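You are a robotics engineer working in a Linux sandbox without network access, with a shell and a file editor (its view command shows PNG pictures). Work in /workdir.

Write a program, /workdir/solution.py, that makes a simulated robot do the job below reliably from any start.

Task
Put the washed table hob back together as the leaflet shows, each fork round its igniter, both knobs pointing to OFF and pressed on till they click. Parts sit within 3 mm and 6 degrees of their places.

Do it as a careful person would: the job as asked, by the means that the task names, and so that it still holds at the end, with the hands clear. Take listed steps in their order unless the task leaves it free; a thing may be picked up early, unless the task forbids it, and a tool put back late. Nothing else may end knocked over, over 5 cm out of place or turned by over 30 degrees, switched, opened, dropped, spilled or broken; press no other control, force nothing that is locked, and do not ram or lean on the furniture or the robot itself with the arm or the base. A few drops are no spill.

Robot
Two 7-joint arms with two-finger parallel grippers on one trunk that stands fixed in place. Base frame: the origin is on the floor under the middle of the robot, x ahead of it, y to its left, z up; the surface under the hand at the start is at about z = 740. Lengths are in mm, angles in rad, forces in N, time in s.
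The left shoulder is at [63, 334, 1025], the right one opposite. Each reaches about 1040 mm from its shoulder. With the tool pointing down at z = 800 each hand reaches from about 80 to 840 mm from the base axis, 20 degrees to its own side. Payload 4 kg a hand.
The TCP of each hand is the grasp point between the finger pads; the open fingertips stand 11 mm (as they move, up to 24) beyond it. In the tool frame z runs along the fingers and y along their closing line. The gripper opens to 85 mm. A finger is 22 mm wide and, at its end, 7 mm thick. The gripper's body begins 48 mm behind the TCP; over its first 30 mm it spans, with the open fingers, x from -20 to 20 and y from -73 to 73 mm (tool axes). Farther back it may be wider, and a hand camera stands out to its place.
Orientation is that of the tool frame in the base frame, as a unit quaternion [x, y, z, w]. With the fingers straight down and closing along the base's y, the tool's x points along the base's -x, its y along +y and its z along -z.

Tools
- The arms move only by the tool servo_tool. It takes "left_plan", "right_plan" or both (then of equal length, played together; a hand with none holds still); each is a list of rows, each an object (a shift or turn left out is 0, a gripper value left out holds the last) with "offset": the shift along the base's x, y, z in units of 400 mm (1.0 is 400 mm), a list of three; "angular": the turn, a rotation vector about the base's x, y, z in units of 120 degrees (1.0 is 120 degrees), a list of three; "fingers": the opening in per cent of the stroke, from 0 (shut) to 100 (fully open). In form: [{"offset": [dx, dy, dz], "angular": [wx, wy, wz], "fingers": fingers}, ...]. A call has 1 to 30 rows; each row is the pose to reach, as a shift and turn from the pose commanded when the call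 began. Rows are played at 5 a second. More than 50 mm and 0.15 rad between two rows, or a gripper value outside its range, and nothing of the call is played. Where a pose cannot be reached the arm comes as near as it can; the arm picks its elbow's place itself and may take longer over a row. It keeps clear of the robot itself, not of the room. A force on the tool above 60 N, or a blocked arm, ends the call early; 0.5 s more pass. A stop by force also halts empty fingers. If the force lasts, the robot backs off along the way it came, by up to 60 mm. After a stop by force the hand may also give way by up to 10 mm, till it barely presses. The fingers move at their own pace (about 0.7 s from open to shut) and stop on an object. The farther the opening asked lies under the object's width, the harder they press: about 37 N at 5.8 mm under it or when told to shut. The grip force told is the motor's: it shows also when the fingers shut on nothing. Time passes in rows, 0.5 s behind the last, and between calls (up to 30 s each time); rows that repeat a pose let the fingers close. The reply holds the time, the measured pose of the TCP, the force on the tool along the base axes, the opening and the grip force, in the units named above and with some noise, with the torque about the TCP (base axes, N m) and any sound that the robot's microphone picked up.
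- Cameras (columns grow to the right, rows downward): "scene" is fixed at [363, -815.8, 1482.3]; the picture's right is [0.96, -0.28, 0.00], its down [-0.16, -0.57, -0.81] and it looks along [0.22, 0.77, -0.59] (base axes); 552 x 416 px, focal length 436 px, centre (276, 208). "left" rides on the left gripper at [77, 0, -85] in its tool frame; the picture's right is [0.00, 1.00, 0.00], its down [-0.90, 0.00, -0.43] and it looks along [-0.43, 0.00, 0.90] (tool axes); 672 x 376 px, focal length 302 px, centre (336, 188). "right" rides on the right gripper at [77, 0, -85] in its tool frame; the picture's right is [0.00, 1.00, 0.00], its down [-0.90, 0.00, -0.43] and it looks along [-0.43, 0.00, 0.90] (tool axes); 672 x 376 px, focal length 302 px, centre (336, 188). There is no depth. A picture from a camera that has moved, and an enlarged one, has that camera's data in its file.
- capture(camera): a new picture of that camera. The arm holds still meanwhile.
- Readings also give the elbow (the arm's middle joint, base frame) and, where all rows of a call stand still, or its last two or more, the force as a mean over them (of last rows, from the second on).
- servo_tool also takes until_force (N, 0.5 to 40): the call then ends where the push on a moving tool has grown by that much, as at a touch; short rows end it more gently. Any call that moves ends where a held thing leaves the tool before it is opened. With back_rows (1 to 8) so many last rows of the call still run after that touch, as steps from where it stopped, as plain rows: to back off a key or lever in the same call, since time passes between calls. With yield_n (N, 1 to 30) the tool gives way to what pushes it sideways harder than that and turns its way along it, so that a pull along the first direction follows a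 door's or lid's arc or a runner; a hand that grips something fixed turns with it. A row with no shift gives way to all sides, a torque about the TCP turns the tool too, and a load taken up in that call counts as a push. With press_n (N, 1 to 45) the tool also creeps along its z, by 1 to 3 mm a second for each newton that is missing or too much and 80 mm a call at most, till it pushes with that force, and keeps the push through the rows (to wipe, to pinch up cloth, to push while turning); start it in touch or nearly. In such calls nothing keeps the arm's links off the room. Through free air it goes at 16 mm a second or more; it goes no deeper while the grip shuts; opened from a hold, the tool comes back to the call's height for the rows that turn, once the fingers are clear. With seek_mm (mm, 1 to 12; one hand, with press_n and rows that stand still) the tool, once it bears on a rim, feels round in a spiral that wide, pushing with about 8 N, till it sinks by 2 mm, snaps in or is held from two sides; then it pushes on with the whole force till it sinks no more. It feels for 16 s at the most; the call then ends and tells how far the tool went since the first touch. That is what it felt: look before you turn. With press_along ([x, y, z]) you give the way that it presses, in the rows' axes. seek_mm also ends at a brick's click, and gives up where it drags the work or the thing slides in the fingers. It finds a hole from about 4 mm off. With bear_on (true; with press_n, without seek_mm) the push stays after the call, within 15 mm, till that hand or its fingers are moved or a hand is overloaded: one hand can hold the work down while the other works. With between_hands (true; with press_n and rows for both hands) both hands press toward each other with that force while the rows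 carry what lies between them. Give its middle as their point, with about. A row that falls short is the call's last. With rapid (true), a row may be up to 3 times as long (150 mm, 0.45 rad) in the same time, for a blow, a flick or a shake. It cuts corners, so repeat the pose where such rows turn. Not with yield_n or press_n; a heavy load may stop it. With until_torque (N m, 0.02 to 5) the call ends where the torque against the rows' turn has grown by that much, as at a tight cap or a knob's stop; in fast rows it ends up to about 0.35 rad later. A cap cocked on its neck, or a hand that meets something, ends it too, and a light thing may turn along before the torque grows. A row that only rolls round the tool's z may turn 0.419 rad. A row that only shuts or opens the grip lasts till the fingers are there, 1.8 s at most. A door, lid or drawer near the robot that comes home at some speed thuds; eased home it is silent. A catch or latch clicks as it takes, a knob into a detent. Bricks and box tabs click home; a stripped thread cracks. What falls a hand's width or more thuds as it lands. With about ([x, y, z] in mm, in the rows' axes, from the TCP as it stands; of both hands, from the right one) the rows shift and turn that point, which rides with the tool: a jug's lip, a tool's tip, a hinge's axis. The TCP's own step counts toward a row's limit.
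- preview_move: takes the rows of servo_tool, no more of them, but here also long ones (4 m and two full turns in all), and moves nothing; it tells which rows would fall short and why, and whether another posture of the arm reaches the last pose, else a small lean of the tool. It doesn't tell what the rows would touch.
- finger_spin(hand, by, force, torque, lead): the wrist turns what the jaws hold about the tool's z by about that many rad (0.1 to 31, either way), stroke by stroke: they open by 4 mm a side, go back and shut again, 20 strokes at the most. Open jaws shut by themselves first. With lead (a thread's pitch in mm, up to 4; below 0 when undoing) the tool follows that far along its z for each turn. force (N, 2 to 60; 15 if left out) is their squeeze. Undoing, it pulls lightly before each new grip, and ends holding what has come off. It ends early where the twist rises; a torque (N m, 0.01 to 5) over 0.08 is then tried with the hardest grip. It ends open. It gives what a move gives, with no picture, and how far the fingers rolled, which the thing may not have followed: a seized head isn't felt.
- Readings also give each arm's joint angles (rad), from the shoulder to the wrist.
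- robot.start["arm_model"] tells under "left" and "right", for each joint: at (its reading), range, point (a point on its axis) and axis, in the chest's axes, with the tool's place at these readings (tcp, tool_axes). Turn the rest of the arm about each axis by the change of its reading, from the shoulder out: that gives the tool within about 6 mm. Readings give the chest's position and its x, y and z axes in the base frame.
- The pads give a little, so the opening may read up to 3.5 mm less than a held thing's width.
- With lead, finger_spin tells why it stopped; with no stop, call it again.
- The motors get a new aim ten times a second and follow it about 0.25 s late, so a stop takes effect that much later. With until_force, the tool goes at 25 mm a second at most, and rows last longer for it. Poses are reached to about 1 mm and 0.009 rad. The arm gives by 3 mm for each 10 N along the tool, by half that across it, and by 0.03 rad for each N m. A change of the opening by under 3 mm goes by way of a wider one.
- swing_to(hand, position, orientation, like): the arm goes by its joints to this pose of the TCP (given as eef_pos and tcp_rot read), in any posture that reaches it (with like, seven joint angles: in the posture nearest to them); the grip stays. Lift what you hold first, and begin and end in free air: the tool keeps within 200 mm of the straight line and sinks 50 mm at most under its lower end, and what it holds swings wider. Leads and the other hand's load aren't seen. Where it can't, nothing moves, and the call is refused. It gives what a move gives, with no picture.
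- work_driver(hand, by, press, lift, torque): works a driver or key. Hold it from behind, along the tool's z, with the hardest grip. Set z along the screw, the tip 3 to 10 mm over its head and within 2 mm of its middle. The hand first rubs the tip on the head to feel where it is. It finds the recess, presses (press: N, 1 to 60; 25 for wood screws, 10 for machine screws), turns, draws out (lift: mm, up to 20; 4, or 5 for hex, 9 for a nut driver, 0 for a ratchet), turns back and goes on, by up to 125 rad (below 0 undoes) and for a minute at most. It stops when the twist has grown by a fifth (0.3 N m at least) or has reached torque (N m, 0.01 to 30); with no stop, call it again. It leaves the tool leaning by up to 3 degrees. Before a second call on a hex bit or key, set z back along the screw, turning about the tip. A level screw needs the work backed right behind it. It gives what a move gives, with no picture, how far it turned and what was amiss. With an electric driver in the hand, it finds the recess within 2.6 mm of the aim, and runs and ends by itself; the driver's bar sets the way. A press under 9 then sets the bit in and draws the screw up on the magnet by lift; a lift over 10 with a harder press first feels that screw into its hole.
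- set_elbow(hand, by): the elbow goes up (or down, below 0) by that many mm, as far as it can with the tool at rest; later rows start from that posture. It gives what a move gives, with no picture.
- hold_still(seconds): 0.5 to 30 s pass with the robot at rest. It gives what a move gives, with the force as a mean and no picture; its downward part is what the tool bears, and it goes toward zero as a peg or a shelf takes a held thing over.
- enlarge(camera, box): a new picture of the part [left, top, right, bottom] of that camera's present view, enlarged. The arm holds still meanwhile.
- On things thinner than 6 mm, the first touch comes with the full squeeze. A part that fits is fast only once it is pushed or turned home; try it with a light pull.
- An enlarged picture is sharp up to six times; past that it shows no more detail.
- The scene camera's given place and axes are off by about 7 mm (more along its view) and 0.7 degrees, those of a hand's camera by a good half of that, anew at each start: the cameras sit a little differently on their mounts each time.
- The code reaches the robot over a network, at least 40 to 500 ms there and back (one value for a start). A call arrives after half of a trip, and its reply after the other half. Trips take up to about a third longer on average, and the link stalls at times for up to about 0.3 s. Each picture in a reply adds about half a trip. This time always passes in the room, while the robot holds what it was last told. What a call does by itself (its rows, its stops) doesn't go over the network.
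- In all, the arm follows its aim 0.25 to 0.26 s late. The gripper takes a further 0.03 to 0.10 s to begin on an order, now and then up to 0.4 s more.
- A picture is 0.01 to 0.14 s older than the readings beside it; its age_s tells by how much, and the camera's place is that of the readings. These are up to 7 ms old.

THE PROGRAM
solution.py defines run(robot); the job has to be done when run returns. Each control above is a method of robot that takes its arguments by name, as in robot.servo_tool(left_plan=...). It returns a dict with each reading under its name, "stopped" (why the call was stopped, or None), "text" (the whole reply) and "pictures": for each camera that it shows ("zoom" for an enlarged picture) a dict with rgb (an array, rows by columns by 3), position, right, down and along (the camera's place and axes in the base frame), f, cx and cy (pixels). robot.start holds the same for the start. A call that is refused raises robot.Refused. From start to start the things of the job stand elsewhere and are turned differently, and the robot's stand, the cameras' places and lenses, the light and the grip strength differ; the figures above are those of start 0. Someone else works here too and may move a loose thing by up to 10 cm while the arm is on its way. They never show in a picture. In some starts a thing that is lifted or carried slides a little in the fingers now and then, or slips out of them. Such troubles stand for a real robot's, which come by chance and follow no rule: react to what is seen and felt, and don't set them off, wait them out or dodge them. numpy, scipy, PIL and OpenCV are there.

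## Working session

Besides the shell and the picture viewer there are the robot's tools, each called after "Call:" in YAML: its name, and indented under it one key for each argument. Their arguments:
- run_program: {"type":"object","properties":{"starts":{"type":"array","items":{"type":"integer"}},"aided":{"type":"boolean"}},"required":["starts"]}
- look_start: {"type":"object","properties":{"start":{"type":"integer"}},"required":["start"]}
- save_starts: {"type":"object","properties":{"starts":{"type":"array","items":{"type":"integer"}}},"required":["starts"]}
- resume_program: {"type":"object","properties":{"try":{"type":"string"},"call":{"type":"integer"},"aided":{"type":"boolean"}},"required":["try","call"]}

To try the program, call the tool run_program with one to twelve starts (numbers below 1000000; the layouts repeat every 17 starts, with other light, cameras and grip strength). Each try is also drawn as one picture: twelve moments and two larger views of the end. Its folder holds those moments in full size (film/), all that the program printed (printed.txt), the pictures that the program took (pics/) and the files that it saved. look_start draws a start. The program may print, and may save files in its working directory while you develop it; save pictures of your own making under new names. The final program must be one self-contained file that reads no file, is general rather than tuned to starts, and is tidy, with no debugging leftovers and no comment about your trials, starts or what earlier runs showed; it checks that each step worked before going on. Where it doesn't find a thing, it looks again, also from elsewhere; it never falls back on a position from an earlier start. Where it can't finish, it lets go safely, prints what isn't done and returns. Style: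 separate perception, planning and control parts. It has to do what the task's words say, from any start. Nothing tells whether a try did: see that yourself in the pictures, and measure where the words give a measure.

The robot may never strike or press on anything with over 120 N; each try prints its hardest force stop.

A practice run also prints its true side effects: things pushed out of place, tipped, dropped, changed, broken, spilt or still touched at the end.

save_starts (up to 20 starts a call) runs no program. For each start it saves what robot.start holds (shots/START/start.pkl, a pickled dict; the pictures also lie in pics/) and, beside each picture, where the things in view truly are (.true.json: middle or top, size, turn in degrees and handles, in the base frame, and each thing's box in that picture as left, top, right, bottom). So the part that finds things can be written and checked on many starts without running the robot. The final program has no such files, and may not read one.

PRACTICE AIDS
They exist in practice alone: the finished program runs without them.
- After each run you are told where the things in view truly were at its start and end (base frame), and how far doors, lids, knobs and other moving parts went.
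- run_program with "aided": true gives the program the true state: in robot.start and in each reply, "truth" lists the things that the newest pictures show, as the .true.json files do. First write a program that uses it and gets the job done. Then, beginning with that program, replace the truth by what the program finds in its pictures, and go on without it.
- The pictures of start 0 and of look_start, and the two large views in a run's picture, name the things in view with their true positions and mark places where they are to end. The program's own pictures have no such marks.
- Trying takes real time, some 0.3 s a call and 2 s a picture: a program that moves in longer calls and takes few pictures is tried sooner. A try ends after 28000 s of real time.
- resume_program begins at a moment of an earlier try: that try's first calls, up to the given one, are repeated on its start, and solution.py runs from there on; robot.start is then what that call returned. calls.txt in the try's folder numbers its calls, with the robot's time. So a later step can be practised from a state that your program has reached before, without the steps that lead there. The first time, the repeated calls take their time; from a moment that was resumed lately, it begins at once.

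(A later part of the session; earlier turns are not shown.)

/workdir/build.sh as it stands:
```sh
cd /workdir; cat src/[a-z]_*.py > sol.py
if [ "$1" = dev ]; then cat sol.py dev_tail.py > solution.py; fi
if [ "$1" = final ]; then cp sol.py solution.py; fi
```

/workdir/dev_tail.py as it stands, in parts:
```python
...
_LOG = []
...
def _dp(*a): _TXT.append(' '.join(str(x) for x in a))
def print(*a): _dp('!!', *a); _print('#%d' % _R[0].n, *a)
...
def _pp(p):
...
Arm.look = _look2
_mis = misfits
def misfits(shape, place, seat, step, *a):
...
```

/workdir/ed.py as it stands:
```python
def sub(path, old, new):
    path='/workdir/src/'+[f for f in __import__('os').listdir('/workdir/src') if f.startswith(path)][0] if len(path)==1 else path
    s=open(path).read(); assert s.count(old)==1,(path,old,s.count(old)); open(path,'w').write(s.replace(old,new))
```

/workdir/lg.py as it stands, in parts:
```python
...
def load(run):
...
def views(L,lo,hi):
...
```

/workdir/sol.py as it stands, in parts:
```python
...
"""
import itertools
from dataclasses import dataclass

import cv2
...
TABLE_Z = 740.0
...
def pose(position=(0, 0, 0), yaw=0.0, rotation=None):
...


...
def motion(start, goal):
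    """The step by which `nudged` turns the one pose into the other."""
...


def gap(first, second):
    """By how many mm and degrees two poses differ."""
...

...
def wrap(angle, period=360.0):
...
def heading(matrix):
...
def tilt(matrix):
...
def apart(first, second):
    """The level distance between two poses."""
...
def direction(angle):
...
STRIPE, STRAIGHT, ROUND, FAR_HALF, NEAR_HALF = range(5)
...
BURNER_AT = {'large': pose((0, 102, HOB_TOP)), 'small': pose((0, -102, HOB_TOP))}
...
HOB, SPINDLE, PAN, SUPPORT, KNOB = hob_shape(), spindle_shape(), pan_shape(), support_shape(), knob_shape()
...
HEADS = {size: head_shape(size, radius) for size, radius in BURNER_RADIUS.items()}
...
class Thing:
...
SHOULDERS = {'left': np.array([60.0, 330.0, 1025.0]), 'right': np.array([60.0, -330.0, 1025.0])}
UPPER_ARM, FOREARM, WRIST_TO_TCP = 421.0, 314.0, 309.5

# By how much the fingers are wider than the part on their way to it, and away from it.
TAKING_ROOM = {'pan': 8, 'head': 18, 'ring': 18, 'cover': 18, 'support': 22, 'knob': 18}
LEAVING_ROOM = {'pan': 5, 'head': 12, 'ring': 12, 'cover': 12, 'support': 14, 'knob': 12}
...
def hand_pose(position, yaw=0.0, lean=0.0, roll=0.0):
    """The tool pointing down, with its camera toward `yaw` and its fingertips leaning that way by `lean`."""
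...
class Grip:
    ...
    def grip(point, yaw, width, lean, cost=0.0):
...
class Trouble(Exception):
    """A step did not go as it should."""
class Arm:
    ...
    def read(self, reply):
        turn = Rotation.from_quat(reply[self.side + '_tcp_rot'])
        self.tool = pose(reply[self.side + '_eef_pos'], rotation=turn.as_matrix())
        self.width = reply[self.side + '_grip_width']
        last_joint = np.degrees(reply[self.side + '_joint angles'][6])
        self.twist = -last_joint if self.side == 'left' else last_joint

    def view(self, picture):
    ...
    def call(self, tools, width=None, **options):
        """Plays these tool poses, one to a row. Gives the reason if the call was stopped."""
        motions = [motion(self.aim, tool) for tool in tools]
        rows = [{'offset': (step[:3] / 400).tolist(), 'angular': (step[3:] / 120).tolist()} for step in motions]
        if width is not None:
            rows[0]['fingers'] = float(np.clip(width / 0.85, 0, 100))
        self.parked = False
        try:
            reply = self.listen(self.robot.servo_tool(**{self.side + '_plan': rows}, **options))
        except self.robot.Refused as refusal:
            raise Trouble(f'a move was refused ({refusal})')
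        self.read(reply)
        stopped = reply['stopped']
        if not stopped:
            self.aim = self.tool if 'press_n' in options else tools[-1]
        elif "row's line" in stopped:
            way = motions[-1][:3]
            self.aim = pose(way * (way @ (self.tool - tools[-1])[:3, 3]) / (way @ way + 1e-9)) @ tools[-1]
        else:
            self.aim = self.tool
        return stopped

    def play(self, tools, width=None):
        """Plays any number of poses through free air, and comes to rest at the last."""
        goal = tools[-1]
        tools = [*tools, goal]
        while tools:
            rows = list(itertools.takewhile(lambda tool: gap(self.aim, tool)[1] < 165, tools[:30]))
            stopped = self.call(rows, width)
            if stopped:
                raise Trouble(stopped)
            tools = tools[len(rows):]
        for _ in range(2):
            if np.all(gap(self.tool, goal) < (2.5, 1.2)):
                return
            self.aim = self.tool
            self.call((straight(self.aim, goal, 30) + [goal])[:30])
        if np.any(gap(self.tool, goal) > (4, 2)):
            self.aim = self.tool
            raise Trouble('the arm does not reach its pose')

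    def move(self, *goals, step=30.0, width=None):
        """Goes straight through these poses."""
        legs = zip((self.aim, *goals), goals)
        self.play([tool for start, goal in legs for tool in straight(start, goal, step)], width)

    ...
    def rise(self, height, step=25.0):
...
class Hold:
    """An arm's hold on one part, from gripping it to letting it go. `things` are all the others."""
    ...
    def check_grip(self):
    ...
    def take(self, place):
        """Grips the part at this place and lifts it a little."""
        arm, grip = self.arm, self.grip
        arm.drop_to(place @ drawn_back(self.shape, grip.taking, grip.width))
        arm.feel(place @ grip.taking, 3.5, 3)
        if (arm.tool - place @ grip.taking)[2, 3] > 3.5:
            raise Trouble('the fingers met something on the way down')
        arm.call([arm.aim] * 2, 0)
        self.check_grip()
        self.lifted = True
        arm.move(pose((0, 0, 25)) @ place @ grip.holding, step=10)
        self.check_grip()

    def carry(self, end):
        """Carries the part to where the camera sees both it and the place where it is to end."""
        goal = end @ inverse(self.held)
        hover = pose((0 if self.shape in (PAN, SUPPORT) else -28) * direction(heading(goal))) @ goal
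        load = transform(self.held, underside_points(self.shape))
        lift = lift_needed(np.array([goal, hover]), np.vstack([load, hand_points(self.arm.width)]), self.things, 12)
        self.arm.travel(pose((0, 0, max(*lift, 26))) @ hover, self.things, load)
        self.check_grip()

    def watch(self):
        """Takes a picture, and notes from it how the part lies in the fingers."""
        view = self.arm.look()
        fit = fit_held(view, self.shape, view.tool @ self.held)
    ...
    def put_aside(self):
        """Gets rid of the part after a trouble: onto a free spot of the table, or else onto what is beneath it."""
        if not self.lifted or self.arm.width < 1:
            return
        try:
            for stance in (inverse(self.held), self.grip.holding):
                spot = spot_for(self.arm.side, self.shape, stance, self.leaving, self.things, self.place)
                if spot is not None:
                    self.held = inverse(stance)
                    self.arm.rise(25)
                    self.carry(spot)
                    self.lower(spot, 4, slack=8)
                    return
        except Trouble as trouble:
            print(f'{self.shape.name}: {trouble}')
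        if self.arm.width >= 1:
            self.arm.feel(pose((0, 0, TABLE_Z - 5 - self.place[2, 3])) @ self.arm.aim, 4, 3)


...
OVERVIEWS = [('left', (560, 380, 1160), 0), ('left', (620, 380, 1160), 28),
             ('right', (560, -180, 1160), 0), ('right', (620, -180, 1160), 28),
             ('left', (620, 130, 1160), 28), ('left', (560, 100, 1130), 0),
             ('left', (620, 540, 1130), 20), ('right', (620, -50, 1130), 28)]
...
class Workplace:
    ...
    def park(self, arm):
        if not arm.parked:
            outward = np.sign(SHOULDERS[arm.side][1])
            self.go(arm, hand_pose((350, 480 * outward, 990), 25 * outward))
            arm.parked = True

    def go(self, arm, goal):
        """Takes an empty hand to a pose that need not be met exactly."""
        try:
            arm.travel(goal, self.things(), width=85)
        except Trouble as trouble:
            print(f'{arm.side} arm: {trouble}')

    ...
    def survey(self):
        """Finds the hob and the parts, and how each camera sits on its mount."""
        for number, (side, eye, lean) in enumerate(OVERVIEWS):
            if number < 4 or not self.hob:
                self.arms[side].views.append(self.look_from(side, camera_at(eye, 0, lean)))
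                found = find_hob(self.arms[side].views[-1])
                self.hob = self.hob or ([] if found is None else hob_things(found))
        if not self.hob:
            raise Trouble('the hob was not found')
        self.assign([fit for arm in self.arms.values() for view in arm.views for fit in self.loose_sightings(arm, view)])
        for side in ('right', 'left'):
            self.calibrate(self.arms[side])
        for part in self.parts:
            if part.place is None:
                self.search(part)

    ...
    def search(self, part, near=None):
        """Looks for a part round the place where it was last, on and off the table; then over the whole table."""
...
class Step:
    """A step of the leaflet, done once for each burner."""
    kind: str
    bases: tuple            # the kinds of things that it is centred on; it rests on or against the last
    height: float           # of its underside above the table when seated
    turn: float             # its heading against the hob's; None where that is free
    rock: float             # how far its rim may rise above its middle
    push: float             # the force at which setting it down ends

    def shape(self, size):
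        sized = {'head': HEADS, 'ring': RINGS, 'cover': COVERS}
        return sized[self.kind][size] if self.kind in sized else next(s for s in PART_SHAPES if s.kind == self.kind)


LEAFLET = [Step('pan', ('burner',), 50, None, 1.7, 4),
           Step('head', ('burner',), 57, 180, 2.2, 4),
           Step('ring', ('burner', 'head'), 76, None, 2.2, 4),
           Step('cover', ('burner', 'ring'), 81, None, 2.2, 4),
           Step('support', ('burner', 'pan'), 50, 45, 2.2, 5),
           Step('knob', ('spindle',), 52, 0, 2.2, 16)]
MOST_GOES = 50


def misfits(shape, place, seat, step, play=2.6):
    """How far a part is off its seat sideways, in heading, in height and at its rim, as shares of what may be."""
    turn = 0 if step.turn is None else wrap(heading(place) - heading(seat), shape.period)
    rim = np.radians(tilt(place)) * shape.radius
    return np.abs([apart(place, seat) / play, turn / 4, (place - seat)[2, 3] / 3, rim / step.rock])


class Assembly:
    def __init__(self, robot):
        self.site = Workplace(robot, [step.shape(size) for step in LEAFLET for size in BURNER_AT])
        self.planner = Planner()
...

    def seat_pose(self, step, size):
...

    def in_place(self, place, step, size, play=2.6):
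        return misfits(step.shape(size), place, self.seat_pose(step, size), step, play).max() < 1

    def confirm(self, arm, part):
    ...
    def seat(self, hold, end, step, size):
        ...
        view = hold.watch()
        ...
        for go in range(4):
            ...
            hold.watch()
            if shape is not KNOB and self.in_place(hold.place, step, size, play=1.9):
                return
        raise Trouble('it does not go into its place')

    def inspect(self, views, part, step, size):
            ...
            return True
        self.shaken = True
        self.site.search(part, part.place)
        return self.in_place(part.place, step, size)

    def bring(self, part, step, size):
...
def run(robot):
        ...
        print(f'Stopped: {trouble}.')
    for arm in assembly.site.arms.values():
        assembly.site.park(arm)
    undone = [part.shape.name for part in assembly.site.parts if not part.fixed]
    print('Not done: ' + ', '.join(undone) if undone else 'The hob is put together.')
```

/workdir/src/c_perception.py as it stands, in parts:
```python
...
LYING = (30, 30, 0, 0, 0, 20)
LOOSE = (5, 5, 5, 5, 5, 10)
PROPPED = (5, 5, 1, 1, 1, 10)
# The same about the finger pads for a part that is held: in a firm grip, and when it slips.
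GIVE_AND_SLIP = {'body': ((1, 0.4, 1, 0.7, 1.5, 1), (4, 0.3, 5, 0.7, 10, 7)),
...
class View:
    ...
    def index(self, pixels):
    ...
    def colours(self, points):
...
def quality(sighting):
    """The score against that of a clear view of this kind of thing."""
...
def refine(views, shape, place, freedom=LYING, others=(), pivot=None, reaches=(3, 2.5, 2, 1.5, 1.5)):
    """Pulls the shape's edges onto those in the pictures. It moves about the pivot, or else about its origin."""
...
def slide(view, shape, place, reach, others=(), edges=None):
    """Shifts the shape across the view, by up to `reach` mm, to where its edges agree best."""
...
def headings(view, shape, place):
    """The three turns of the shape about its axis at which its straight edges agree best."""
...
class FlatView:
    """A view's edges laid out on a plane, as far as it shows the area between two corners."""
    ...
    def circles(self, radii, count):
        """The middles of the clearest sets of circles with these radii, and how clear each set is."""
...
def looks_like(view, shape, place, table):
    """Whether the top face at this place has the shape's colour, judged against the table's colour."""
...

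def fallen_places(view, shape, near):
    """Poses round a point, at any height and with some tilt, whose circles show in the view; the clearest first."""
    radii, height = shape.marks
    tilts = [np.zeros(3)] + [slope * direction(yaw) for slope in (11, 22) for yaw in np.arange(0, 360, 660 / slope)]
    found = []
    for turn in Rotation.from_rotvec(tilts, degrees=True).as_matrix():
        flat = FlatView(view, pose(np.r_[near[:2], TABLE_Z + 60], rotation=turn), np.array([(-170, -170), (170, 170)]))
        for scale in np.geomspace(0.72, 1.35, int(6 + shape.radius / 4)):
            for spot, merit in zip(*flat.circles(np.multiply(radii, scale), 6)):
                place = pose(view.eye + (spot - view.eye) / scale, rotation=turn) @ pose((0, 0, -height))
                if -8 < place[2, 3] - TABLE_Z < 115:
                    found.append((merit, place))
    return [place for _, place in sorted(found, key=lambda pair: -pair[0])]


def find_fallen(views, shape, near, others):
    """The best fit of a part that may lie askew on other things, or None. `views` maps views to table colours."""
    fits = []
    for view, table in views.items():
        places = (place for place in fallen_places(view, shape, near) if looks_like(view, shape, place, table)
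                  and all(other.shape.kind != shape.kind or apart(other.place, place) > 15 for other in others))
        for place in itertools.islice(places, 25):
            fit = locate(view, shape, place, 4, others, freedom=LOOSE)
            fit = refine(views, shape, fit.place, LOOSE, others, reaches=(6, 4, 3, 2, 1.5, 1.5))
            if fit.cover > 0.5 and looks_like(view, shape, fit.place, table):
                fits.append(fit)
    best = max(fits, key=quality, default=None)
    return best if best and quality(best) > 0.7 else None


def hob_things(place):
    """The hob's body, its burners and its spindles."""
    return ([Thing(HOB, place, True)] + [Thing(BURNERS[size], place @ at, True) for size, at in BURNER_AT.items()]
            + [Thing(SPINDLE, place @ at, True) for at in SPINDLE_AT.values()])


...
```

Call:
resume_program:
  try: "024_start17"
  call: 53
  aided: true

```text
start 17: the program ran to its end; ended at 135 s after 5 calls; force stops 0; side effects: hob pan large is still touched; picture: runs/025_start17/film.png
truly, at the start (base frame, mm): table hob middle [728.0, 141.0, 780.0], turned -94.0 degrees; drip pan middle [565.0, 579.0, 745.0], turned -157.0 degrees; large burner head middle [494.0, 402.0, 751.0], turned -83.0 degrees; large flame ring middle [355.0, 361.0, 745.0], turned -172.0 degrees; large flame cover middle [431.0, 128.0, 747.0], turned -37.0 degrees; pan support middle [826.0, 529.0, 770.0], turned 48.0 degrees; drip pan middle [432.0, -181.0, 745.0], turned -132.0 degrees; small burner head middle [499.0, 280.0, 751.0], turned -137.0 degrees; small flame ring middle [503.0, 28.0, 745.0], turned -157.0 degrees; small flame cover middle [363.0, 233.0, 747.0], turned -115.0 degrees; pan support middle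 [846.0, -251.0, 770.0], turned 23.0 degrees; hob knob middle [348.0, 496.0, 754.0], turned 102.0 degrees; hob knob middle [693.0, -148.0, 754.0], turned -65.0 degrees
truly, at the end (base frame, mm): table hob middle [728.0, 141.0, 780.0], turned -94.0 degrees; drip pan middle [326.0, 531.0, 923.0], turned -137.0 degrees; large burner head middle [494.0, 402.0, 751.0], turned -83.0 degrees; large flame ring middle [355.0, 361.0, 745.0], turned -172.0 degrees; large flame cover middle [431.0, 128.0, 747.0], turned -37.0 degrees; pan support middle [826.0, 529.0, 770.0], turned 48.0 degrees; drip pan middle [432.0, -181.0, 745.0], turned -132.0 degrees; small burner head middle [499.0, 280.0, 751.0], turned -137.0 degrees; small flame ring middle [503.0, 28.0, 745.0], turned -157.0 degrees; small flame cover middle [363.0, 233.0, 747.0], turned -115.0 degrees; pan support middle [846.0, -251.0, 770.0], turned 23.0 degrees; hob knob middle [348.0, 496.0, 754.0], turned 102.0 degrees; hob knob middle [693.0, -148.0, 754.0], turned -65.0 degrees
{'stopped': None, 'clock': 124.8, 'chest position': [-0.0, 0.2, 1024.7], 'chest axes': [[1.0, 0.0, 0.0], [0.0, 1.0, 0.0], [0.0, 0.0, 1.0]]}
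clock: 124.8 | left_eef_pos: [698.0, 243.9, 866.5] | left_tcp_rot: [0.93, -0.195, 0.063, -0.305] | left_force: [0.1, -0.2, -1.1] | left_torque: [-0.08, 0.04, -0.02] | left_grip_width: 4.5 | left_gripper_force: 20.7 | left_joint angles: [3.061, -1.419, 1.587, 1.145, 1.963, 1.983, -0.525] | left_elbow: [476.8, 348.8, 1094.8] | left hand out of reach, approached as far as the arm can: row 12 (row 12: joint 1 at its end (1 is at the shoul ... -0.778, 0.126, -0.333, 1.923, 0.045, 1.098, -0.01] | right_elbow: [92.1, -369.4, 1442.8] | left joints allow a turn about the tool's z of: [3.491, -2.443] | chest position: [-0.0, 0.2, 1024.7] | chest axes: [[1.0, 0.0, 0.0], [0.0, 1.0, 0.0], [0.0, 0.0, 1.0]]
gap [85.64146192  6.35640184]
gap [-16.4  84.9  -2.3   0.3  -0.    6.3]
[-26.   6.   2. 111.  -0.  63.   3.] 135.3 [-0.2 -0.3 -0.2  0.   0.  -0.3]
{'stopped': None, 'clock': 135.3, 'chest position': [-0.0, 0.2, 1024.7], 'chest axes': [[1.0, 0.0, 0.0], [0.0, 1.0, 0.0], [0.0, 0.0, 1.0]]}
clock: 135.3 | left_eef_pos: [349.8, 479.7, 989.8] | left_tcp_rot: [0.977, 0.214, 0.0, 0.0] | left_force: [-0.7, -0.3, -1.1] | left_torque: [0.0, -0.04, -0.01] | left_grip_width: 4.5 | left_gripper_force: 20.9 | left_joint angles: [-0.45, 0.11, 0.033, 1.934, -0.003, 1.098, 0.054] | left_elbow: [99.3, 354.4, 1440.9] | right_eef_pos: [350.2, -479.8, 990.2] | right_tcp_rot: [0.976, -0.217, 0.0, 0.0] | right_force: [-0.4, 0.5, 0.5] | right_torq ... _grip_width: 85.3 | right_gripper_force: 0.0 | right_joint angles: [-0.778, 0.126, -0.333, 1.923, 0.045, 1.098, -0.01] | right_elbow: [92.1, -369.4, 1442.8] | chest position: [-0.0, 0.2, 1024.7] | chest axes: [[1.0, 0.0, 0.0], [0.0, 1.0, 0.0], [0.0, 0.0, 1.0]]
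```

```bash
cd /workdir && python3 - <<'EOF'
from ed import sub
sub('e','''        stopped = reply['stopped']
        if not stopped:
            self.aim = self.tool if 'press_n' in options else tools[-1]
        elif "row's line" in stopped:
            way = motions[-1][:3]
            self.aim = pose(way * (way @ (self.tool - tools[-1])[:3, 3]) / (way @ way + 1e-9)) @ tools[-1]
        else:
            self.aim = self.tool
        return stopped
''','''        stopped = reply['stopped']
        allowed = (3, 1) if 'out of reach' in reply['text'] else (10, 4)
        if not stopped and np.any(gap(self.tool, tools[-1]) > allowed):
            stopped = 'the arm does not reach its pose'
        self.aim = self.tool if stopped or 'press_n' in options else tools[-1]
        return stopped
''')
s=open('src/e_control.py').read(); a=s.index("        goal = tools[-1]\n"); b=s.index("    def move(self")
s=s[:a]+'''        tools = [*tools, tools[-1]]
        while tools:
            rows = list(itertools.takewhile(lambda tool: gap(self.aim, tool)[1] < 165, tools[:30]))
            stopped = self.call(rows, width)
            if stopped:
                raise Trouble(stopped)
            tools = tools[len(rows):]

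    def unwind(self, rest):
        """Swings to the rest pose by the joints, if they are far from the posture for which the moves are planned."""
        if np.abs(self.joints - REST_JOINTS).max() > 40:
            with contextlib.suppress(self.robot.Refused):
                self.read(self.robot.swing_to(hand=self.side, position=rest[:3, 3].tolist(),
                                              orientation=Rotation.from_matrix(rest[:3, :3]).as_quat().tolist(),
                                              like=np.radians(REST_JOINTS).tolist()))
                self.aim = self.tool

'''+s[b:]
open('src/e_control.py','w').write(s)
sub('e','''        last_joint = np.degrees(reply[self.side + '_joint angles'][6])
        self.twist = -last_joint if self.side == 'left' else last_joint
''','''        self.joints = np.degrees(reply[self.side + '_joint angles'])
        self.twist = -self.joints[6] if self.side == 'left' else self.joints[6]
''')
sub('a','import itertools\n','import contextlib\nimport itertools\n')
sub('d','''UPPER_ARM, FOREARM, WRIST_TO_TCP = 421.0, 314.0, 309.5
''','''UPPER_ARM, FOREARM, WRIST_TO_TCP = 421.0, 314.0, 309.5
REST_JOINTS = np.array([-27.0, 6, 0, 111, 0, 63, 0])     # of either arm when parked, with the elbow up
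''')
sub('f','''            self.go(arm, hand_pose((350, 480 * outward, 990), 25 * outward))
''','''            rest = hand_pose((350, 480 * outward, 990), 25 * outward)
            self.go(arm, rest)
            arm.unwind(rest)
''')
sub('f','''        for number, (side, eye, lean) in enumerate(OVERVIEWS):
            if number < 4''','''        self.park_both()
        for number, (side, eye, lean) in enumerate(OVERVIEWS):
            if number < 4''')
sub('f','''    def go(self, arm, goal):''','''    def park_both(self):
        for side in ('right', 'left'):
            self.park(self.arms[side])

    def go(self, arm, goal):''')
sub('f','''    for arm in assembly.site.arms.values():
        assembly.site.park(arm)
''','''    assembly.site.park_both()
''')
sub('f','''            self.shaken = True
            self.site.search(part, part.place)
            part.fixed = step''','''            self.shaken = True
            self.site.park_both()
            self.site.search(part, part.place)
            part.fixed = step''')
sub('e','''        self.check_grip()
        return (arm.tool - goal)[2, 3]

    def let_go(self):
        """Eases off, opens, and draws the fingers away from the part."""
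        arm, stance = self.arm, self.grip.holding
        opening = max(arm.width, self.grip.width - 1) + LEAVING_ROOM[self.shape.kind]
        arm.call([pose((0, 0, max((arm.tool - arm.aim)[2, 3], 0) + 1)) @ arm.aim] * 2, opening)
''','''        self.check_grip()
        short, pressing = (arm.tool - goal)[2, 3], (arm.tool - arm.aim)[2, 3]
        if pressing > 0.7:
            arm.call([pose((0, 0, pressing)) @ arm.aim])
        return short

    def centre(self, seat):
        """Shifts the part, which bears on its seat, to the middle of its play."""
        for _ in range(2):
            if apart(self.place, seat) > 0.8:
                self.arm.call([pose(np.r_[(seat - self.place)[:2, 3], 0.3]) @ self.arm.aim])

    def let_go(self):
        """Opens, and draws the fingers away from the part."""
        arm, stance = self.arm, self.grip.holding
        arm.call([arm.aim] * 2, max(arm.width, self.grip.width - 1) + LEAVING_ROOM[self.shape.kind])
''')
sub('e','''                    self.arm.rise(25)
''','''                    with contextlib.suppress(Trouble):
                        self.arm.rise(25)
''')
sub('f','''    rock: float             # how far its rim may rise above its middle
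''','''    rise: float             # how far its rim may seem to stand above where it belongs
''')
sub('f',"""LEAFLET = [Step('pan', ('burner',), 50, None, 1.7, 4),
           Step('head', ('burner',), 57, 180, 2.2, 4),
           Step('ring', ('burner', 'head'), 76, None, 2.2, 4),
           Step('cover', ('burner', 'ring'), 81, None, 2.2, 4),
           Step('support', ('burner', 'pan'), 50, 45, 2.2, 5),
           Step('knob', ('spindle',), 52, 0, 2.2, 16)]
""","""LEAFLET = [Step('pan', ('burner',), 50, None, 2.9, 4),
           Step('head', ('burner',), 57, 180, 4.5, 4),
           Step('ring', ('burner', 'head'), 76, None, 2.2, 4),
           Step('cover', ('burner', 'ring'), 81, None, 2.4, 4),
           Step('support', ('burner', 'pan'), 50, 45, 4.0, 5),
           Step('knob', ('spindle',), 52, 0, 5.0, 16)]
""")
s=open('src/f_job.py').read(); a=s.index("def misfits("); b=s.index("class Assembly")
s=s[:a]+'''def misfits(shape, place, seat, step):
    """How far a part is off its seat sideways, in heading, upward and downward, as shares of what may be."""
    turn = 0 if step.turn is None else wrap(heading(place) - heading(seat), shape.period)
    above, rim = (place - seat)[2, 3], np.radians(tilt(place)) * shape.radius
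    return np.array([apart(place, seat) / 2.6, abs(turn) / 4.5, (above + rim) / step.rise, -above / 3.5])


'''+s[b:]
open('src/f_job.py','w').write(s)
sub('f',"""    def in_place(self, place, step, size, play=2.6):
        return misfits(step.shape(size), place, self.seat_pose(step, size), step, play).max() < 1
""","""    def in_place(self, place, step, size):
        return misfits(step.shape(size), place, self.seat_pose(step, size), step).max() < 1
""")
sub('f',"""self.in_place(hold.place, step, size, play=1.9):
                return
""","""self.in_place(hold.place, step, size):
                hold.centre(self.seat_pose(step, size))
                return
""")

s=open('src/c_perception.py').read(); a=s.index("def fallen_places("); b=s.index("def hob_things(")
s=s[:a]+'''def fallen_places(view, shape, near):
    """Poses round a point, at any height and with some tilt, whose circles show in the view."""
    radii, height = shape.marks
    tilts = [np.zeros(3)] + [slope * direction(yaw) for slope in (11, 22) for yaw in np.arange(0, 360, 660 / slope)]
    for turn in Rotation.from_rotvec(tilts, degrees=True).as_matrix():
        flat = FlatView(view, pose(np.r_[near[:2], TABLE_Z + 60], rotation=turn), np.array([(-170, -170), (170, 170)]))
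        for scale in np.geomspace(0.72, 1.35, int(6 + shape.radius / 4)):
            for spot in flat.circles(np.multiply(radii, scale), 6)[0]:
                place = pose(view.eye + (spot - view.eye) / scale, rotation=turn) @ pose((0, 0, -height))
                if -8 < place[2, 3] - TABLE_Z < 115:
                    yield place


def find_fallen(views, shape, near, others):
    """The best fit of a part that may lie askew on other things, or None. `views` maps views to table colours."""
    round_part, fits = replace(shape, edges=[shape.edges[shape.edges[:, 6] >= ROUND]]), []
    for view, table in views.items():
        places = [place for place in fallen_places(view, shape, near) if looks_like(view, shape, place, table)
                  and all(other.shape.kind != shape.kind or apart(other.place, place) > 15 for other in others)]
        places.sort(key=lambda place: -sum(slide(each, round_part, place, 2 if each is view else 6)[0] for each in views))
        tried = []
        for place in places:
            if len(tried) < 24 and sum(apart(place, other) < 20 for other in tried) < 6:
                tried.append(place)
                place = refine(views, round_part, place, ADRIFT, others, reaches=(8, 6, 4, 3, 2, 1.5)).place
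                for start in headings(view, shape, place) if shape.period else [place]:
                    fit = refine(views, shape, start, LOOSE, others)
                    if fit.cover > 0.5 and looks_like(view, shape, fit.place, table):
                        fits.append(fit)
    best = max(fits, key=quality, default=None)
    return best if best and quality(best) > 0.65 else None


'''+s[b:]
s=s.replace("LOOSE = (5, 5, 5, 5, 5, 10)\n","LOOSE = (5, 5, 5, 5, 5, 10)\nADRIFT = (10, 10, 15, 10, 10, 0)\n")
open('src/c_perception.py','w').write(s)
sub('a','import dataclass\n','import dataclass, replace\n')
EOF
cat > drop_tail.py <<'EOF'

_rng = np.random.default_rng(); _carry = Hold.carry; _dropped = []
def _carry2(hold, end):
    if end[2, 3] > TABLE_Z + 20 and _dropped.count(hold.shape.name) < (2 if hold.shape in (PAN, SUPPORT, KNOB) else 1) and _rng.random() < 0.5:
        arm = hold.arm
        def play(tools, width=None):
            del arm.play
            _dropped.append(hold.shape.name)
            k = int(len(tools) * _rng.uniform(0.45, 0.98)); tools = tools[:k + 2]
            if len(tools) > 25: arm.call(tools[:-10]); k -= len(tools) - 10; tools = tools[-10:]
            rows = [{'offset': (s[:3] / 400).tolist(), 'angular': (s[3:] / 120).tolist()} for s in (motion(arm.aim, t) for t in tools)]
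            rows[k]['fingers'] = min((arm.width + 7) / 0.85, 100)
            r = arm.robot.servo_tool(**{arm.side + '_plan': rows}); arm.read(r); arm.aim = arm.tool if r['stopped'] else tools[-1]
            arm.call([arm.aim] * 2, 0)
            raise Trouble('INJECTED drop at %s' % _pp(hold.place))
        arm.play = play
    _carry(hold, end)
Hold.carry = _carry2
EOF
cat >> build.sh <<'EOF'
if [ "$1" = drop ]; then cat sol.py dev_tail.py drop_tail.py > solution.py; fi
EOF
python3 - <<'EOF'
from ed import sub
sub('dev_tail.py',"_mis = misfits","""_ff = find_fallen
def find_fallen(views, shape, near, others):
    r = _ff(views, shape, near, others)
    _LOG.append(('fallen', [v.n for v in views], shape.name, near, [(o.shape.name, o.place) for o in others], r and (r.place, quality(r))))
    _dp('      fallen', [v.n for v in views], r and 'q%.2f c%.2f %s' % (quality(r), r.cover, _pp(r.place))); return r
_mis = misfits""")
EOF
sh build.sh drop; cat > t16.py <<'EOF'
from lg import *
from tv import *
import time
np.set_printoptions(suppress=True,precision=2)
L=load('024_start17'); V=list(views(L,165,176).values()); shape=HEADS['small']
hob=pose((745.6,139.7,740),-4.2); others=hob_things(hob)+[Thing(PAN,hob@BURNER_AT[s]) for s in BURNER_AT]+[Thing(HEADS['large'],hob@BURNER_AT['large']@pose((0,0,7),180))]
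for k in range(3):
    t0=time.time(); f=find_fallen(dict(V[k:k+2]),shape,np.array([684,80,800.]),others); print(f and (quality(f),f.place[:3,3],tilt(f.place),heading(f.place)),time.time()-t0)
EOF
python3 t16.py
```

```text
None 19.26764988899231
(np.float64(0.7041693955108508), array([687.47,  81.29, 798.63]), np.float64(23.45614276724843), np.float64(167.81530260877852)) 18.721964597702026
(np.float64(0.7564010003355726), array([688.13,  81.36, 797.03]), np.float64(22.32776363688328), np.float64(168.16434947659752)) 18.09518599510193
```

```bash
cd /workdir && ls && cat build.sh && wc -l src/*.py && cat drop_tail.py && cat dev_tail.py
```

```text
base.py
build.sh
cal.py
data
dev_tail.py
dims.py
drop_tail.py
ds.py
ed.py
er.py
er2.py
ev.py
fe.py
fh.py
geo.py
geo2.py
geo3.py
geo4.py
head.py
kin.py
lg.py
mont.py
mt.py
mt2.py
pics
prof.py
runs
sf.py
shots
sl.py
sol.py
solution.py
src
src_old
st.py
start0
sv.py
t1.py
t10.py
t11.py
t12.py
t13.py
t14.py
t15.py
t16.py
t17.py
t18.py
t19.py
t2.py
t20.py
t21.py
t3.py
t4.py
t5.py
t6.py
t7.py
t8.py
t9.py
tj.py
tk.py
tp.py
tr.py
tune.py
tv.py
v
x1.py
x2.py
x3.py
zv.py
cd /workdir; cat src/[a-z]_*.py > sol.py
if [ "$1" = dev ]; then cat sol.py dev_tail.py > solution.py; fi
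if [ "$1" = final ]; then cp sol.py solution.py; fi
if [ "$1" = drop ]; then cat sol.py dev_tail.py drop_tail.py > solution.py; fi
   85 src/a_head.py
  145 src/b_models.py
  452 src/c_perception.py
  282 src/d_planning.py
  203 src/e_control.py
  347 src/f_job.py
 1514 total

_rng = np.random.default_rng(); _carry = Hold.carry; _dropped = []
def _carry2(hold, end):
    if end[2, 3] > TABLE_Z + 20 and _dropped.count(hold.shape.name) < (2 if hold.shape in (PAN, SUPPORT, KNOB) else 1) and _rng.random() < 0.5:
        arm = hold.arm
        def play(tools, width=None):
            del arm.play
            _dropped.append(hold.shape.name)
            k = int(len(tools) * _rng.uniform(0.45, 0.98)); tools = tools[:k + 2]
            if len(tools) > 25: arm.call(tools[:-10]); k -= len(tools) - 10; tools = tools[-10:]
            rows = [{'offset': (s[:3] / 400).tolist(), 'angular': (s[3:] / 120).tolist()} for s in (motion(arm.aim, t) for t in tools)]
            rows[k]['fingers'] = min((arm.width + 7) / 0.85, 100)
            r = arm.robot.servo_tool(**{arm.side + '_plan': rows}); arm.read(r); arm.aim = arm.tool if r['stopped'] else tools[-1]
            arm.call([arm.aim] * 2, 0)
            raise Trouble('INJECTED drop at %s' % _pp(hold.place))
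        arm.play = play
    _carry(hold, end)
Hold.carry = _carry2


# ---------------- development only
import pickle as _pk, time as _tm, traceback as _tb
_LOG = []
_TXT = []
_print = print
def _dp(*a): _TXT.append(' '.join(str(x) for x in a))
def print(*a): _dp('!!', *a); _print('#%d' % _R[0].n, *a)
class _Rec:
    def __init__(s, r): s._r = r; s.start = r.start; s.Refused = r.Refused; s.n = 0; s.t = 0; s.last = dict(r.start)
    def __getattr__(s, name):
        f = getattr(s._r, name)
        def g(**kw):
            r = f(**kw); s.n += 1; s.t = r.get('clock', s.t); s.last.update(r)
            rec = {k: v for k, v in r.items() if k not in ('pictures', 'text')}
            if 'pictures' in r and r['pictures']:
                rec['pictures'] = {c: dict(p, rgb=cv2.imencode('.png', p['rgb'])[1]) for c, p in r['pictures'].items()}
            _LOG.append(('call', s.n, name, kw, rec))
            opts = {k: v for k, v in kw.items() if not k.endswith('_plan')}
            if (r.get('heard') or (r['stopped'] and 'until_force' not in opts) or 'press_n' in opts):
                _dp('     call', s.n, opts, 'stopped:', str(r['stopped'])[:160], 'heard:', r.get('heard'))
            return r
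        return g
def _pp(p):
    return 'None' if p is None else '(%.1f %.1f %.1f h%.1f t%.1f)' % (*p[:3, 3], heading(p), tilt(p))
_R = [None]; _depth = [0]; _show = [False]; _ctx = ['']
def _wrapf(name):
    f = globals()[name]
    def g(view, shape, place, *a, **k):
        _depth[0] += 1
        try: r = f(view, shape, place, *a, **k)
        finally: _depth[0] -= 1
        if _depth[0] == 0 and _show[0]:
            if name == 'refine': view = view[0]
            view.n = getattr(view, 'n', _R[0].n)
            d = (r.place - place)[:3, 3]; ax = view.tool[:3, :3] if name == 'fit_held' else np.eye(3)
            rv = Rotation.from_matrix(r.place[:3, :3] @ place[:3, :3].T).as_rotvec(degrees=True)
            _dp('   #%d %-10s %-8s %-17s q%.2f c%.2f d[%.1f %.1f %.1f] r[%.1f %.1f %.1f] %s' % (_R[0].n, _ctx[0], name, shape.name, quality(r), r.cover, *(d @ ax), *(rv @ ax), _pp(r.place)))
            oth = k.get('others', a[1] if name != 'fit_held' and len(a) > 1 else ())
            _LOG.append(('fit', view.n, name, shape.name, place, r.place, r.score, view.tool, view.width, inverse(view.stated) @ view.camera, [(o.shape.name, o.place) for o in oth], _ctx[0], r.cover))
        return r
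    globals()[name] = g
for _n in ('locate', 'fit_held', 'refine'): _wrapf(_n)
def _quiet(obj, name):
    f = getattr(obj, name)
    def g(*a, **k):
        old = _show[0]; _show[0] = False
        try: return f(*a, **k)
        finally: _show[0] = old
    setattr(obj, name, g)
_quiet(Workplace, 'survey'); _quiet(Workplace, 'search')
def _after(obj, name, fn=None):
    f = getattr(obj, name)
    def g(*a, **k):
        old = _ctx[0]; _ctx[0] = name
        try: r = f(*a, **k)
        finally: _ctx[0] = old
        if fn: fn(r, *a, **k)
        return r
    setattr(obj, name, g)
def _tr(r, job, part, seat):
    t, last = r; a = polar(t.side, t.grasp); b = polar(t.side, t.end @ t.grip.holding)
    _dp('%.0fs %s %s last=%s cost %.1f lean %.0f from az%.0f d%.0f tw%.0f to az%.0f d%.0f tw%.0f' % (_R[0].t, part.shape.name, t.side, last, t.cost, a[4], a[0], a[1], a[3], b[0], b[1], b[3]))
def _F(arm): return _R[0].last[arm.side + '_force']
_after(Assembly, 'approach', _tr)
for _n in ('confirm', 'sight_base'): _after(Assembly, _n)
_after(Hold, 'watch')
_after(Hold, 'take', lambda r, h, p: _dp('   #%d took w%.1f F%s' % (_R[0].n, h.arm.width, _F(h.arm))))
_after(Hold, 'lower', lambda r, h, end, *a, **k: _dp('   #%d lower short %.1f off %s F%s' % (_R[0].n, r, (h.place - end)[:2, 3].round(1), _F(h.arm))))
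_after(Assembly, 'inspect', lambda r, job, arm, part, step, size: (_dp if r else print)('   => inspect', part.shape.name, r))
_after(Assembly, 'review', lambda r, job: _dp('%.0fs review done' % _R[0].t))
_after(Workplace, 'search', lambda r, job, part, *a: print('   search', part.shape.name, _pp(part.place)))
_after(Workplace, 'calibrate', lambda r, job, arm: _dp('%.0fs calib' % _R[0].t, arm.side, arm.correction[:3, 3].round(1), Rotation.from_matrix(arm.correction[:3, :3]).as_rotvec(degrees=True).round(2), _pp(job.hob[0].place)))
_look = Arm.look
def _look2(arm):
    v = _look(arm); v.n = _R[0].n; _LOG.append(('view', v.n, arm.side, v.tool, v.width, arm.correction, arm.table)); return v
Arm.look = _look2
_ff = find_fallen
def find_fallen(views, shape, near, others):
    r = _ff(views, shape, near, others)
    _LOG.append(('fallen', [v.n for v in views], shape.name, near, [(o.shape.name, o.place) for o in others], r and (r.place, quality(r))))
    _dp('      fallen', [v.n for v in views], r and 'q%.2f c%.2f %s' % (quality(r), r.cover, _pp(r.place))); return r
_mis = misfits
def misfits(shape, place, seat, step, *a):
    r = _mis(shape, place, seat, step, *a); _dp('      misfit', _ctx[0], r.round(2)); _LOG.append(('mis', _R[0].n, shape.name, _ctx[0], r, place, seat)); return r
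_run = run
def run(robot):
    _LOG.clear(); _TXT.clear(); _R[0] = _Rec(robot); _show[0] = True; t0 = _tm.time()
    _LOG.append(('start', {k: v for k, v in robot.start.items() if k != 'pictures'}, {c: dict(p, rgb=cv2.imencode('.png', p['rgb'])[1]) for c, p in robot.start['pictures'].items()}))
    try: _run(_R[0])
    except Exception: print(_tb.format_exc())
    finally:
        _pk.dump(_LOG, open('log.pkl', 'wb')); print('robot %.0fs real %.0fs' % (_R[0].t, _tm.time() - t0))
        open('dev.txt', 'w').write('\n'.join(_TXT) + '\n')
```

```bash
cd /workdir && cat src/a_head.py src/b_models.py
```

```text
"""Puts the washed table hob back together in the order of its leaflet.

Lengths are in mm and angles in degrees. A pose is a 4x4 matrix in the base frame.
"""
import contextlib
import itertools
from dataclasses import dataclass, replace

import cv2
import numpy as np
from scipy import ndimage
from scipy.optimize import least_squares
from scipy.spatial.transform import Rotation

TABLE_Z = 740.0
WORK_AREA = np.array([(220.0, -560.0), (1040.0, 840.0)])


# ======================================================================================
# Geometry
# ======================================================================================

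def pose(position=(0, 0, 0), yaw=0.0, rotation=None):
    matrix = np.eye(4)
    matrix[:3, :3] = Rotation.from_euler('z', yaw, degrees=True).as_matrix() if rotation is None else rotation
    matrix[:3, 3] = position
    return matrix


def inverse(matrix):
    return pose(-matrix[:3, 3] @ matrix[:3, :3], rotation=matrix[:3, :3].T)


def transform(matrix, points):
    return np.asarray(points, float) @ matrix[:3, :3].T + matrix[:3, 3]


def nudged(matrix, step):
    """The pose shifted by step[:3] and turned about its origin by step[3:]."""
    turn = Rotation.from_rotvec(step[3:], degrees=True).as_matrix()
    return pose(matrix[:3, 3] + step[:3], rotation=turn @ matrix[:3, :3])


def moved_about(pivot, step):
    """The rigid motion that takes a step along and about the axes of a pivot."""
    return pivot @ nudged(np.eye(4), step) @ inverse(pivot)


def motion(start, goal):
    """The step by which `nudged` turns the one pose into the other."""
    return np.r_[(goal - start)[:3, 3], Rotation.from_matrix(goal[:3, :3] @ start[:3, :3].T).as_rotvec(degrees=True)]


def gap(first, second):
    """By how many mm and degrees two poses differ."""
    return np.linalg.norm(motion(first, second).reshape(2, 3), axis=1)


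def straight(start, goal, step):
    """Evenly spaced poses after the start, up to the goal."""
    count = 1 + int(max(gap(start, goal) / (step, 8.2)))
    return [nudged(start, motion(start, goal) * (index + 1) / count) for index in range(count)]


def wrap(angle, period=360.0):
    return (angle + period / 2) % period - period / 2


def heading(matrix):
    return np.degrees(np.arctan2(matrix[1, 0], matrix[0, 0]))


def tilt(matrix):
    return np.degrees(np.arccos(np.clip(matrix[2, 2], -1, 1)))


def apart(first, second):
    """The level distance between two poses."""
    return np.linalg.norm(first[:2, 3] - second[:2, 3])


def direction(angle):
    return np.array([np.cos(np.radians(angle)), np.sin(np.radians(angle)), 0.0])


# ======================================================================================
# What the things look like. A thing's origin is the middle of its underside, and its x axis
# points along its fork, stripe or prong. The hob's points from the spindles to the burners.
# ======================================================================================

STRIPE, STRAIGHT, ROUND, FAR_HALF, NEAR_HALF = range(5)


def circle(radius, z, sort=ROUND):
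    """Edge samples: rows of position, tangent and sort.

    Some circles show clearly on one half only. A stripe's edge is lighter on its left.
    """
    angle = np.linspace(0, 2 * np.pi, int(np.clip(2 * radius, 16, 90)), endpoint=False)
    cos, sin, one = np.cos(angle), np.sin(angle), np.ones_like(angle)
    return np.c_[radius * cos, radius * sin, z * one, -sin, cos, 0 * one, sort * one]


def line(start, end, count, yaw=0.0, sort=STRAIGHT):
    start, end = transform(pose(yaw=yaw), [start, end])
    tangent = (end - start) / np.linalg.norm(end - start)
    share = (np.arange(count)[:, None] + 0.5) / count
    return np.c_[start + share * (end - start), np.tile(tangent, (count, 1)), np.full(count, sort)]


def rails(x0, x1, offsets, z, count, yaw=0.0):
    """Pairs of edges along x, at these offsets to either side."""
    return [line((x0, side * y, z), (x1, side * y, z), count, yaw) for y in offsets for side in (-1, 1)]


def tube(inner, outer, z0, z1, x=0.0, y=0.0):
    return 'tube', pose((x, y, 0)), (inner, outer, z0, z1)


def block(x0, x1, y0, y1, z0, z1, yaw=0.0):
    return 'block', pose(yaw=yaw), (x0, x1, y0, y1, z0, z1)


@dataclass(eq=False)
class Shape:
    name: str
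    kind: str
    radius: float           # of the round body
    height: float
    period: float           # the turn after which the outline repeats, 0 for a round one
    marks: tuple            # (radii, height) of the circles by which it is first spotted
    solids: list
    edges: np.ndarray

    def __post_init__(self):
        self.edges = np.vstack(self.edges)


def pan_shape():
    solids = [tube(42.4, 44, 0, 4), tube(44, 69, 0, 2), tube(74, 77, 6, 10)]
    edges = [circle(42.4, 4.15), circle(42.8, 0, FAR_HALF), circle(44.5, 2.1, NEAR_HALF), circle(68.9, 2),
             circle(76.9, 10.2)]
    return Shape('drip pan', 'pan', 77, 10, 0, ((43.2, 77.5), 5), solids, edges)


def head_shape(size, radius):
    bore, boss, rim = radius - 15.1, radius - 9.7, radius - 0.35
    solids = [tube(bore, boss, 0, 21.5), tube(bore, boss - 1.3, 21.5, 23.1), tube(bore, rim, 9.5, 19)]
    solids += [block(radius - 1, 40, y, y + 2.6, 10, 14) for y in (-6.45, 3.85)]
    edges = [circle(bore, 23.2), circle(boss - 1.3, 23.1), circle(boss, 21.5, FAR_HALF), circle(boss, 19),
             circle(rim, 19.1), circle(rim, 9.5, NEAR_HALF), *rails(radius + 1, 40, (3.85, 6.45), 14, 7)]
    return Shape(size + ' burner head', 'head', radius, 23, 360, ((radius, bore), 20), solids, edges)


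def ring_shape(size, radius):
    inner, outer, teeth = radius - 8.6, radius - 0.35, int(radius) - 5
    solids = [tube(inner, outer, 0, 4), tube(inner + 1, outer - 0.2, 4, 11)]
    edges = [circle(outer, 0), circle(inner + 0.1, 0.2), circle(outer - 0.1, 11.1), circle(inner + 0.9, 11.1)]
    for yaw in np.arange(teeth) * 360 / teeth:
        edges += rails(inner + 2, radius - 1, (1.45,), 11.2, 2, yaw)
    return Shape(size + ' flame ring', 'ring', radius, 11, 360 / teeth, ((radius, inner), 4), solids, edges)


def cover_shape(size, radius):
    solids = [tube(0, radius - 9.5, 0, 6), tube(0, radius - 0.1, 6, 12.5), tube(0, radius - 1.7, 12.5, 14)]
    edges = [circle(radius - 0.1, 12.6), circle(radius - 1.7, 14, NEAR_HALF), circle(radius - 0.1, 6, NEAR_HALF)]
    return Shape(size + ' flame cover', 'cover', radius, 14, 0, ((radius,), 10), solids, edges)


def support_shape():
    solids = [tube(79.4, 87.1, 0, 5.6)]
    edges = [circle(radius, z) for radius in (79.4, 87.1) for z in (0.1, 5.7)]
    for yaw in range(0, 360, 90):
        solids += [block(36, 86, -3.3, 3.3, 51.5, 59.1, yaw), block(80, 86, -3.3, 3.3, 0, 59.1, yaw)]
        edges += rails(37, 85, (3.3,), 59.1, 8, yaw) + rails(37, 79, (3.3,), 51.5, 7, yaw)
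    return Shape('pan support', 'support', 87, 60, 90, ((80, 87), 4), solids, edges)


def knob_shape():
    solids = [tube(0, 17.8, 0, 12.5), block(-16.8, 16.8, -5.6, 5.6, 12.5, 28)]
    edges = [circle(17.8, 12.6), circle(17.75, 0), *rails(-16, 16, (5.6,), 28, 12)]
    edges += [line((x, -4.5, 28), (x, 4.5, 28), 4) for x in (-16.8, 16.8)]
    stripe = [(16.8, 1.55, 28.4), (3, 1.55, 28.4), (3, -1.55, 28.4), (16.8, -1.55, 28.4)]
    edges += [line(start, end, count, sort=STRIPE) for start, end, count in zip(stripe, stripe[1:], (16, 3, 16))]
    return Shape('hob knob', 'knob', 18, 28, 360, ((18,), 8), solids, edges)


def burner_shape(size, radius):
    """The dark disc on the hob with its cup and igniter."""
    inner, outer = radius - 8.7, radius - 4.1
    return Shape(size + ' burner', 'fixture', 41, 30, 0, ((41,), 3),
                 [tube(0, 41, 0, 4), tube(inner, outer, 4, 15.2), tube(0, 2.5, 4, 30, x=-35)],
                 [circle(41, 0), circle(41, 4), circle(inner, 15.2), circle(outer, 15.7)])


def spindle_shape():
    """A knob's spindle with the tick that marks OFF."""
    return Shape('spindle', 'fixture', 3, 14, 0, ((3,), 14), [tube(0, 3, 0, 14)],
                 [circle(3, 0), circle(3, 14)] + rails(20.3, 25, (0.6,), 0, 5))


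def hob_shape():
    edges = rails(-140, 85, (199,), 48.5, 20) + [line((x, -190, 48.5), (x, 190, 48.5), 30) for x in (-150, 95)]
    return Shape('table hob', 'fixture', 250, HOB_TOP, 360, ((), 0), [block(-150, 95, -199, 199, 0, 48.5)], edges)


HOB_TOP = 50.0
BURNER_RADIUS = {'large': 29.0, 'small': 23.0}
BURNER_AT = {'large': pose((0, 102, HOB_TOP)), 'small': pose((0, -102, HOB_TOP))}
SPINDLE_AT = {'large': pose((-120, 40, HOB_TOP)), 'small': pose((-120, -40, HOB_TOP))}
HOB, SPINDLE, PAN, SUPPORT, KNOB = hob_shape(), spindle_shape(), pan_shape(), support_shape(), knob_shape()
BURNERS = {size: burner_shape(size, radius) for size, radius in BURNER_RADIUS.items()}
HEADS = {size: head_shape(size, radius) for size, radius in BURNER_RADIUS.items()}
RINGS = {size: ring_shape(size, radius) for size, radius in BURNER_RADIUS.items()}
COVERS = {size: cover_shape(size, radius + 1) for size, radius in BURNER_RADIUS.items()}
PART_SHAPES = [PAN, *HEADS.values(), *RINGS.values(), *COVERS.values(), SUPPORT, KNOB]


@dataclass(eq=False)
class Thing:
    shape: Shape
    place: np.ndarray = None    # None while it is not known
    fixed: bool = False         # part of the hob, or seated on it


def fingertip_reach(width):
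    """How far the fingertips stand beyond the TCP at this opening."""
    return np.interp(width, [0, 20, 34, 46, 58, 70, 85], [24.1, 24, 23.2, 21.6, 19.3, 16, 11])
```

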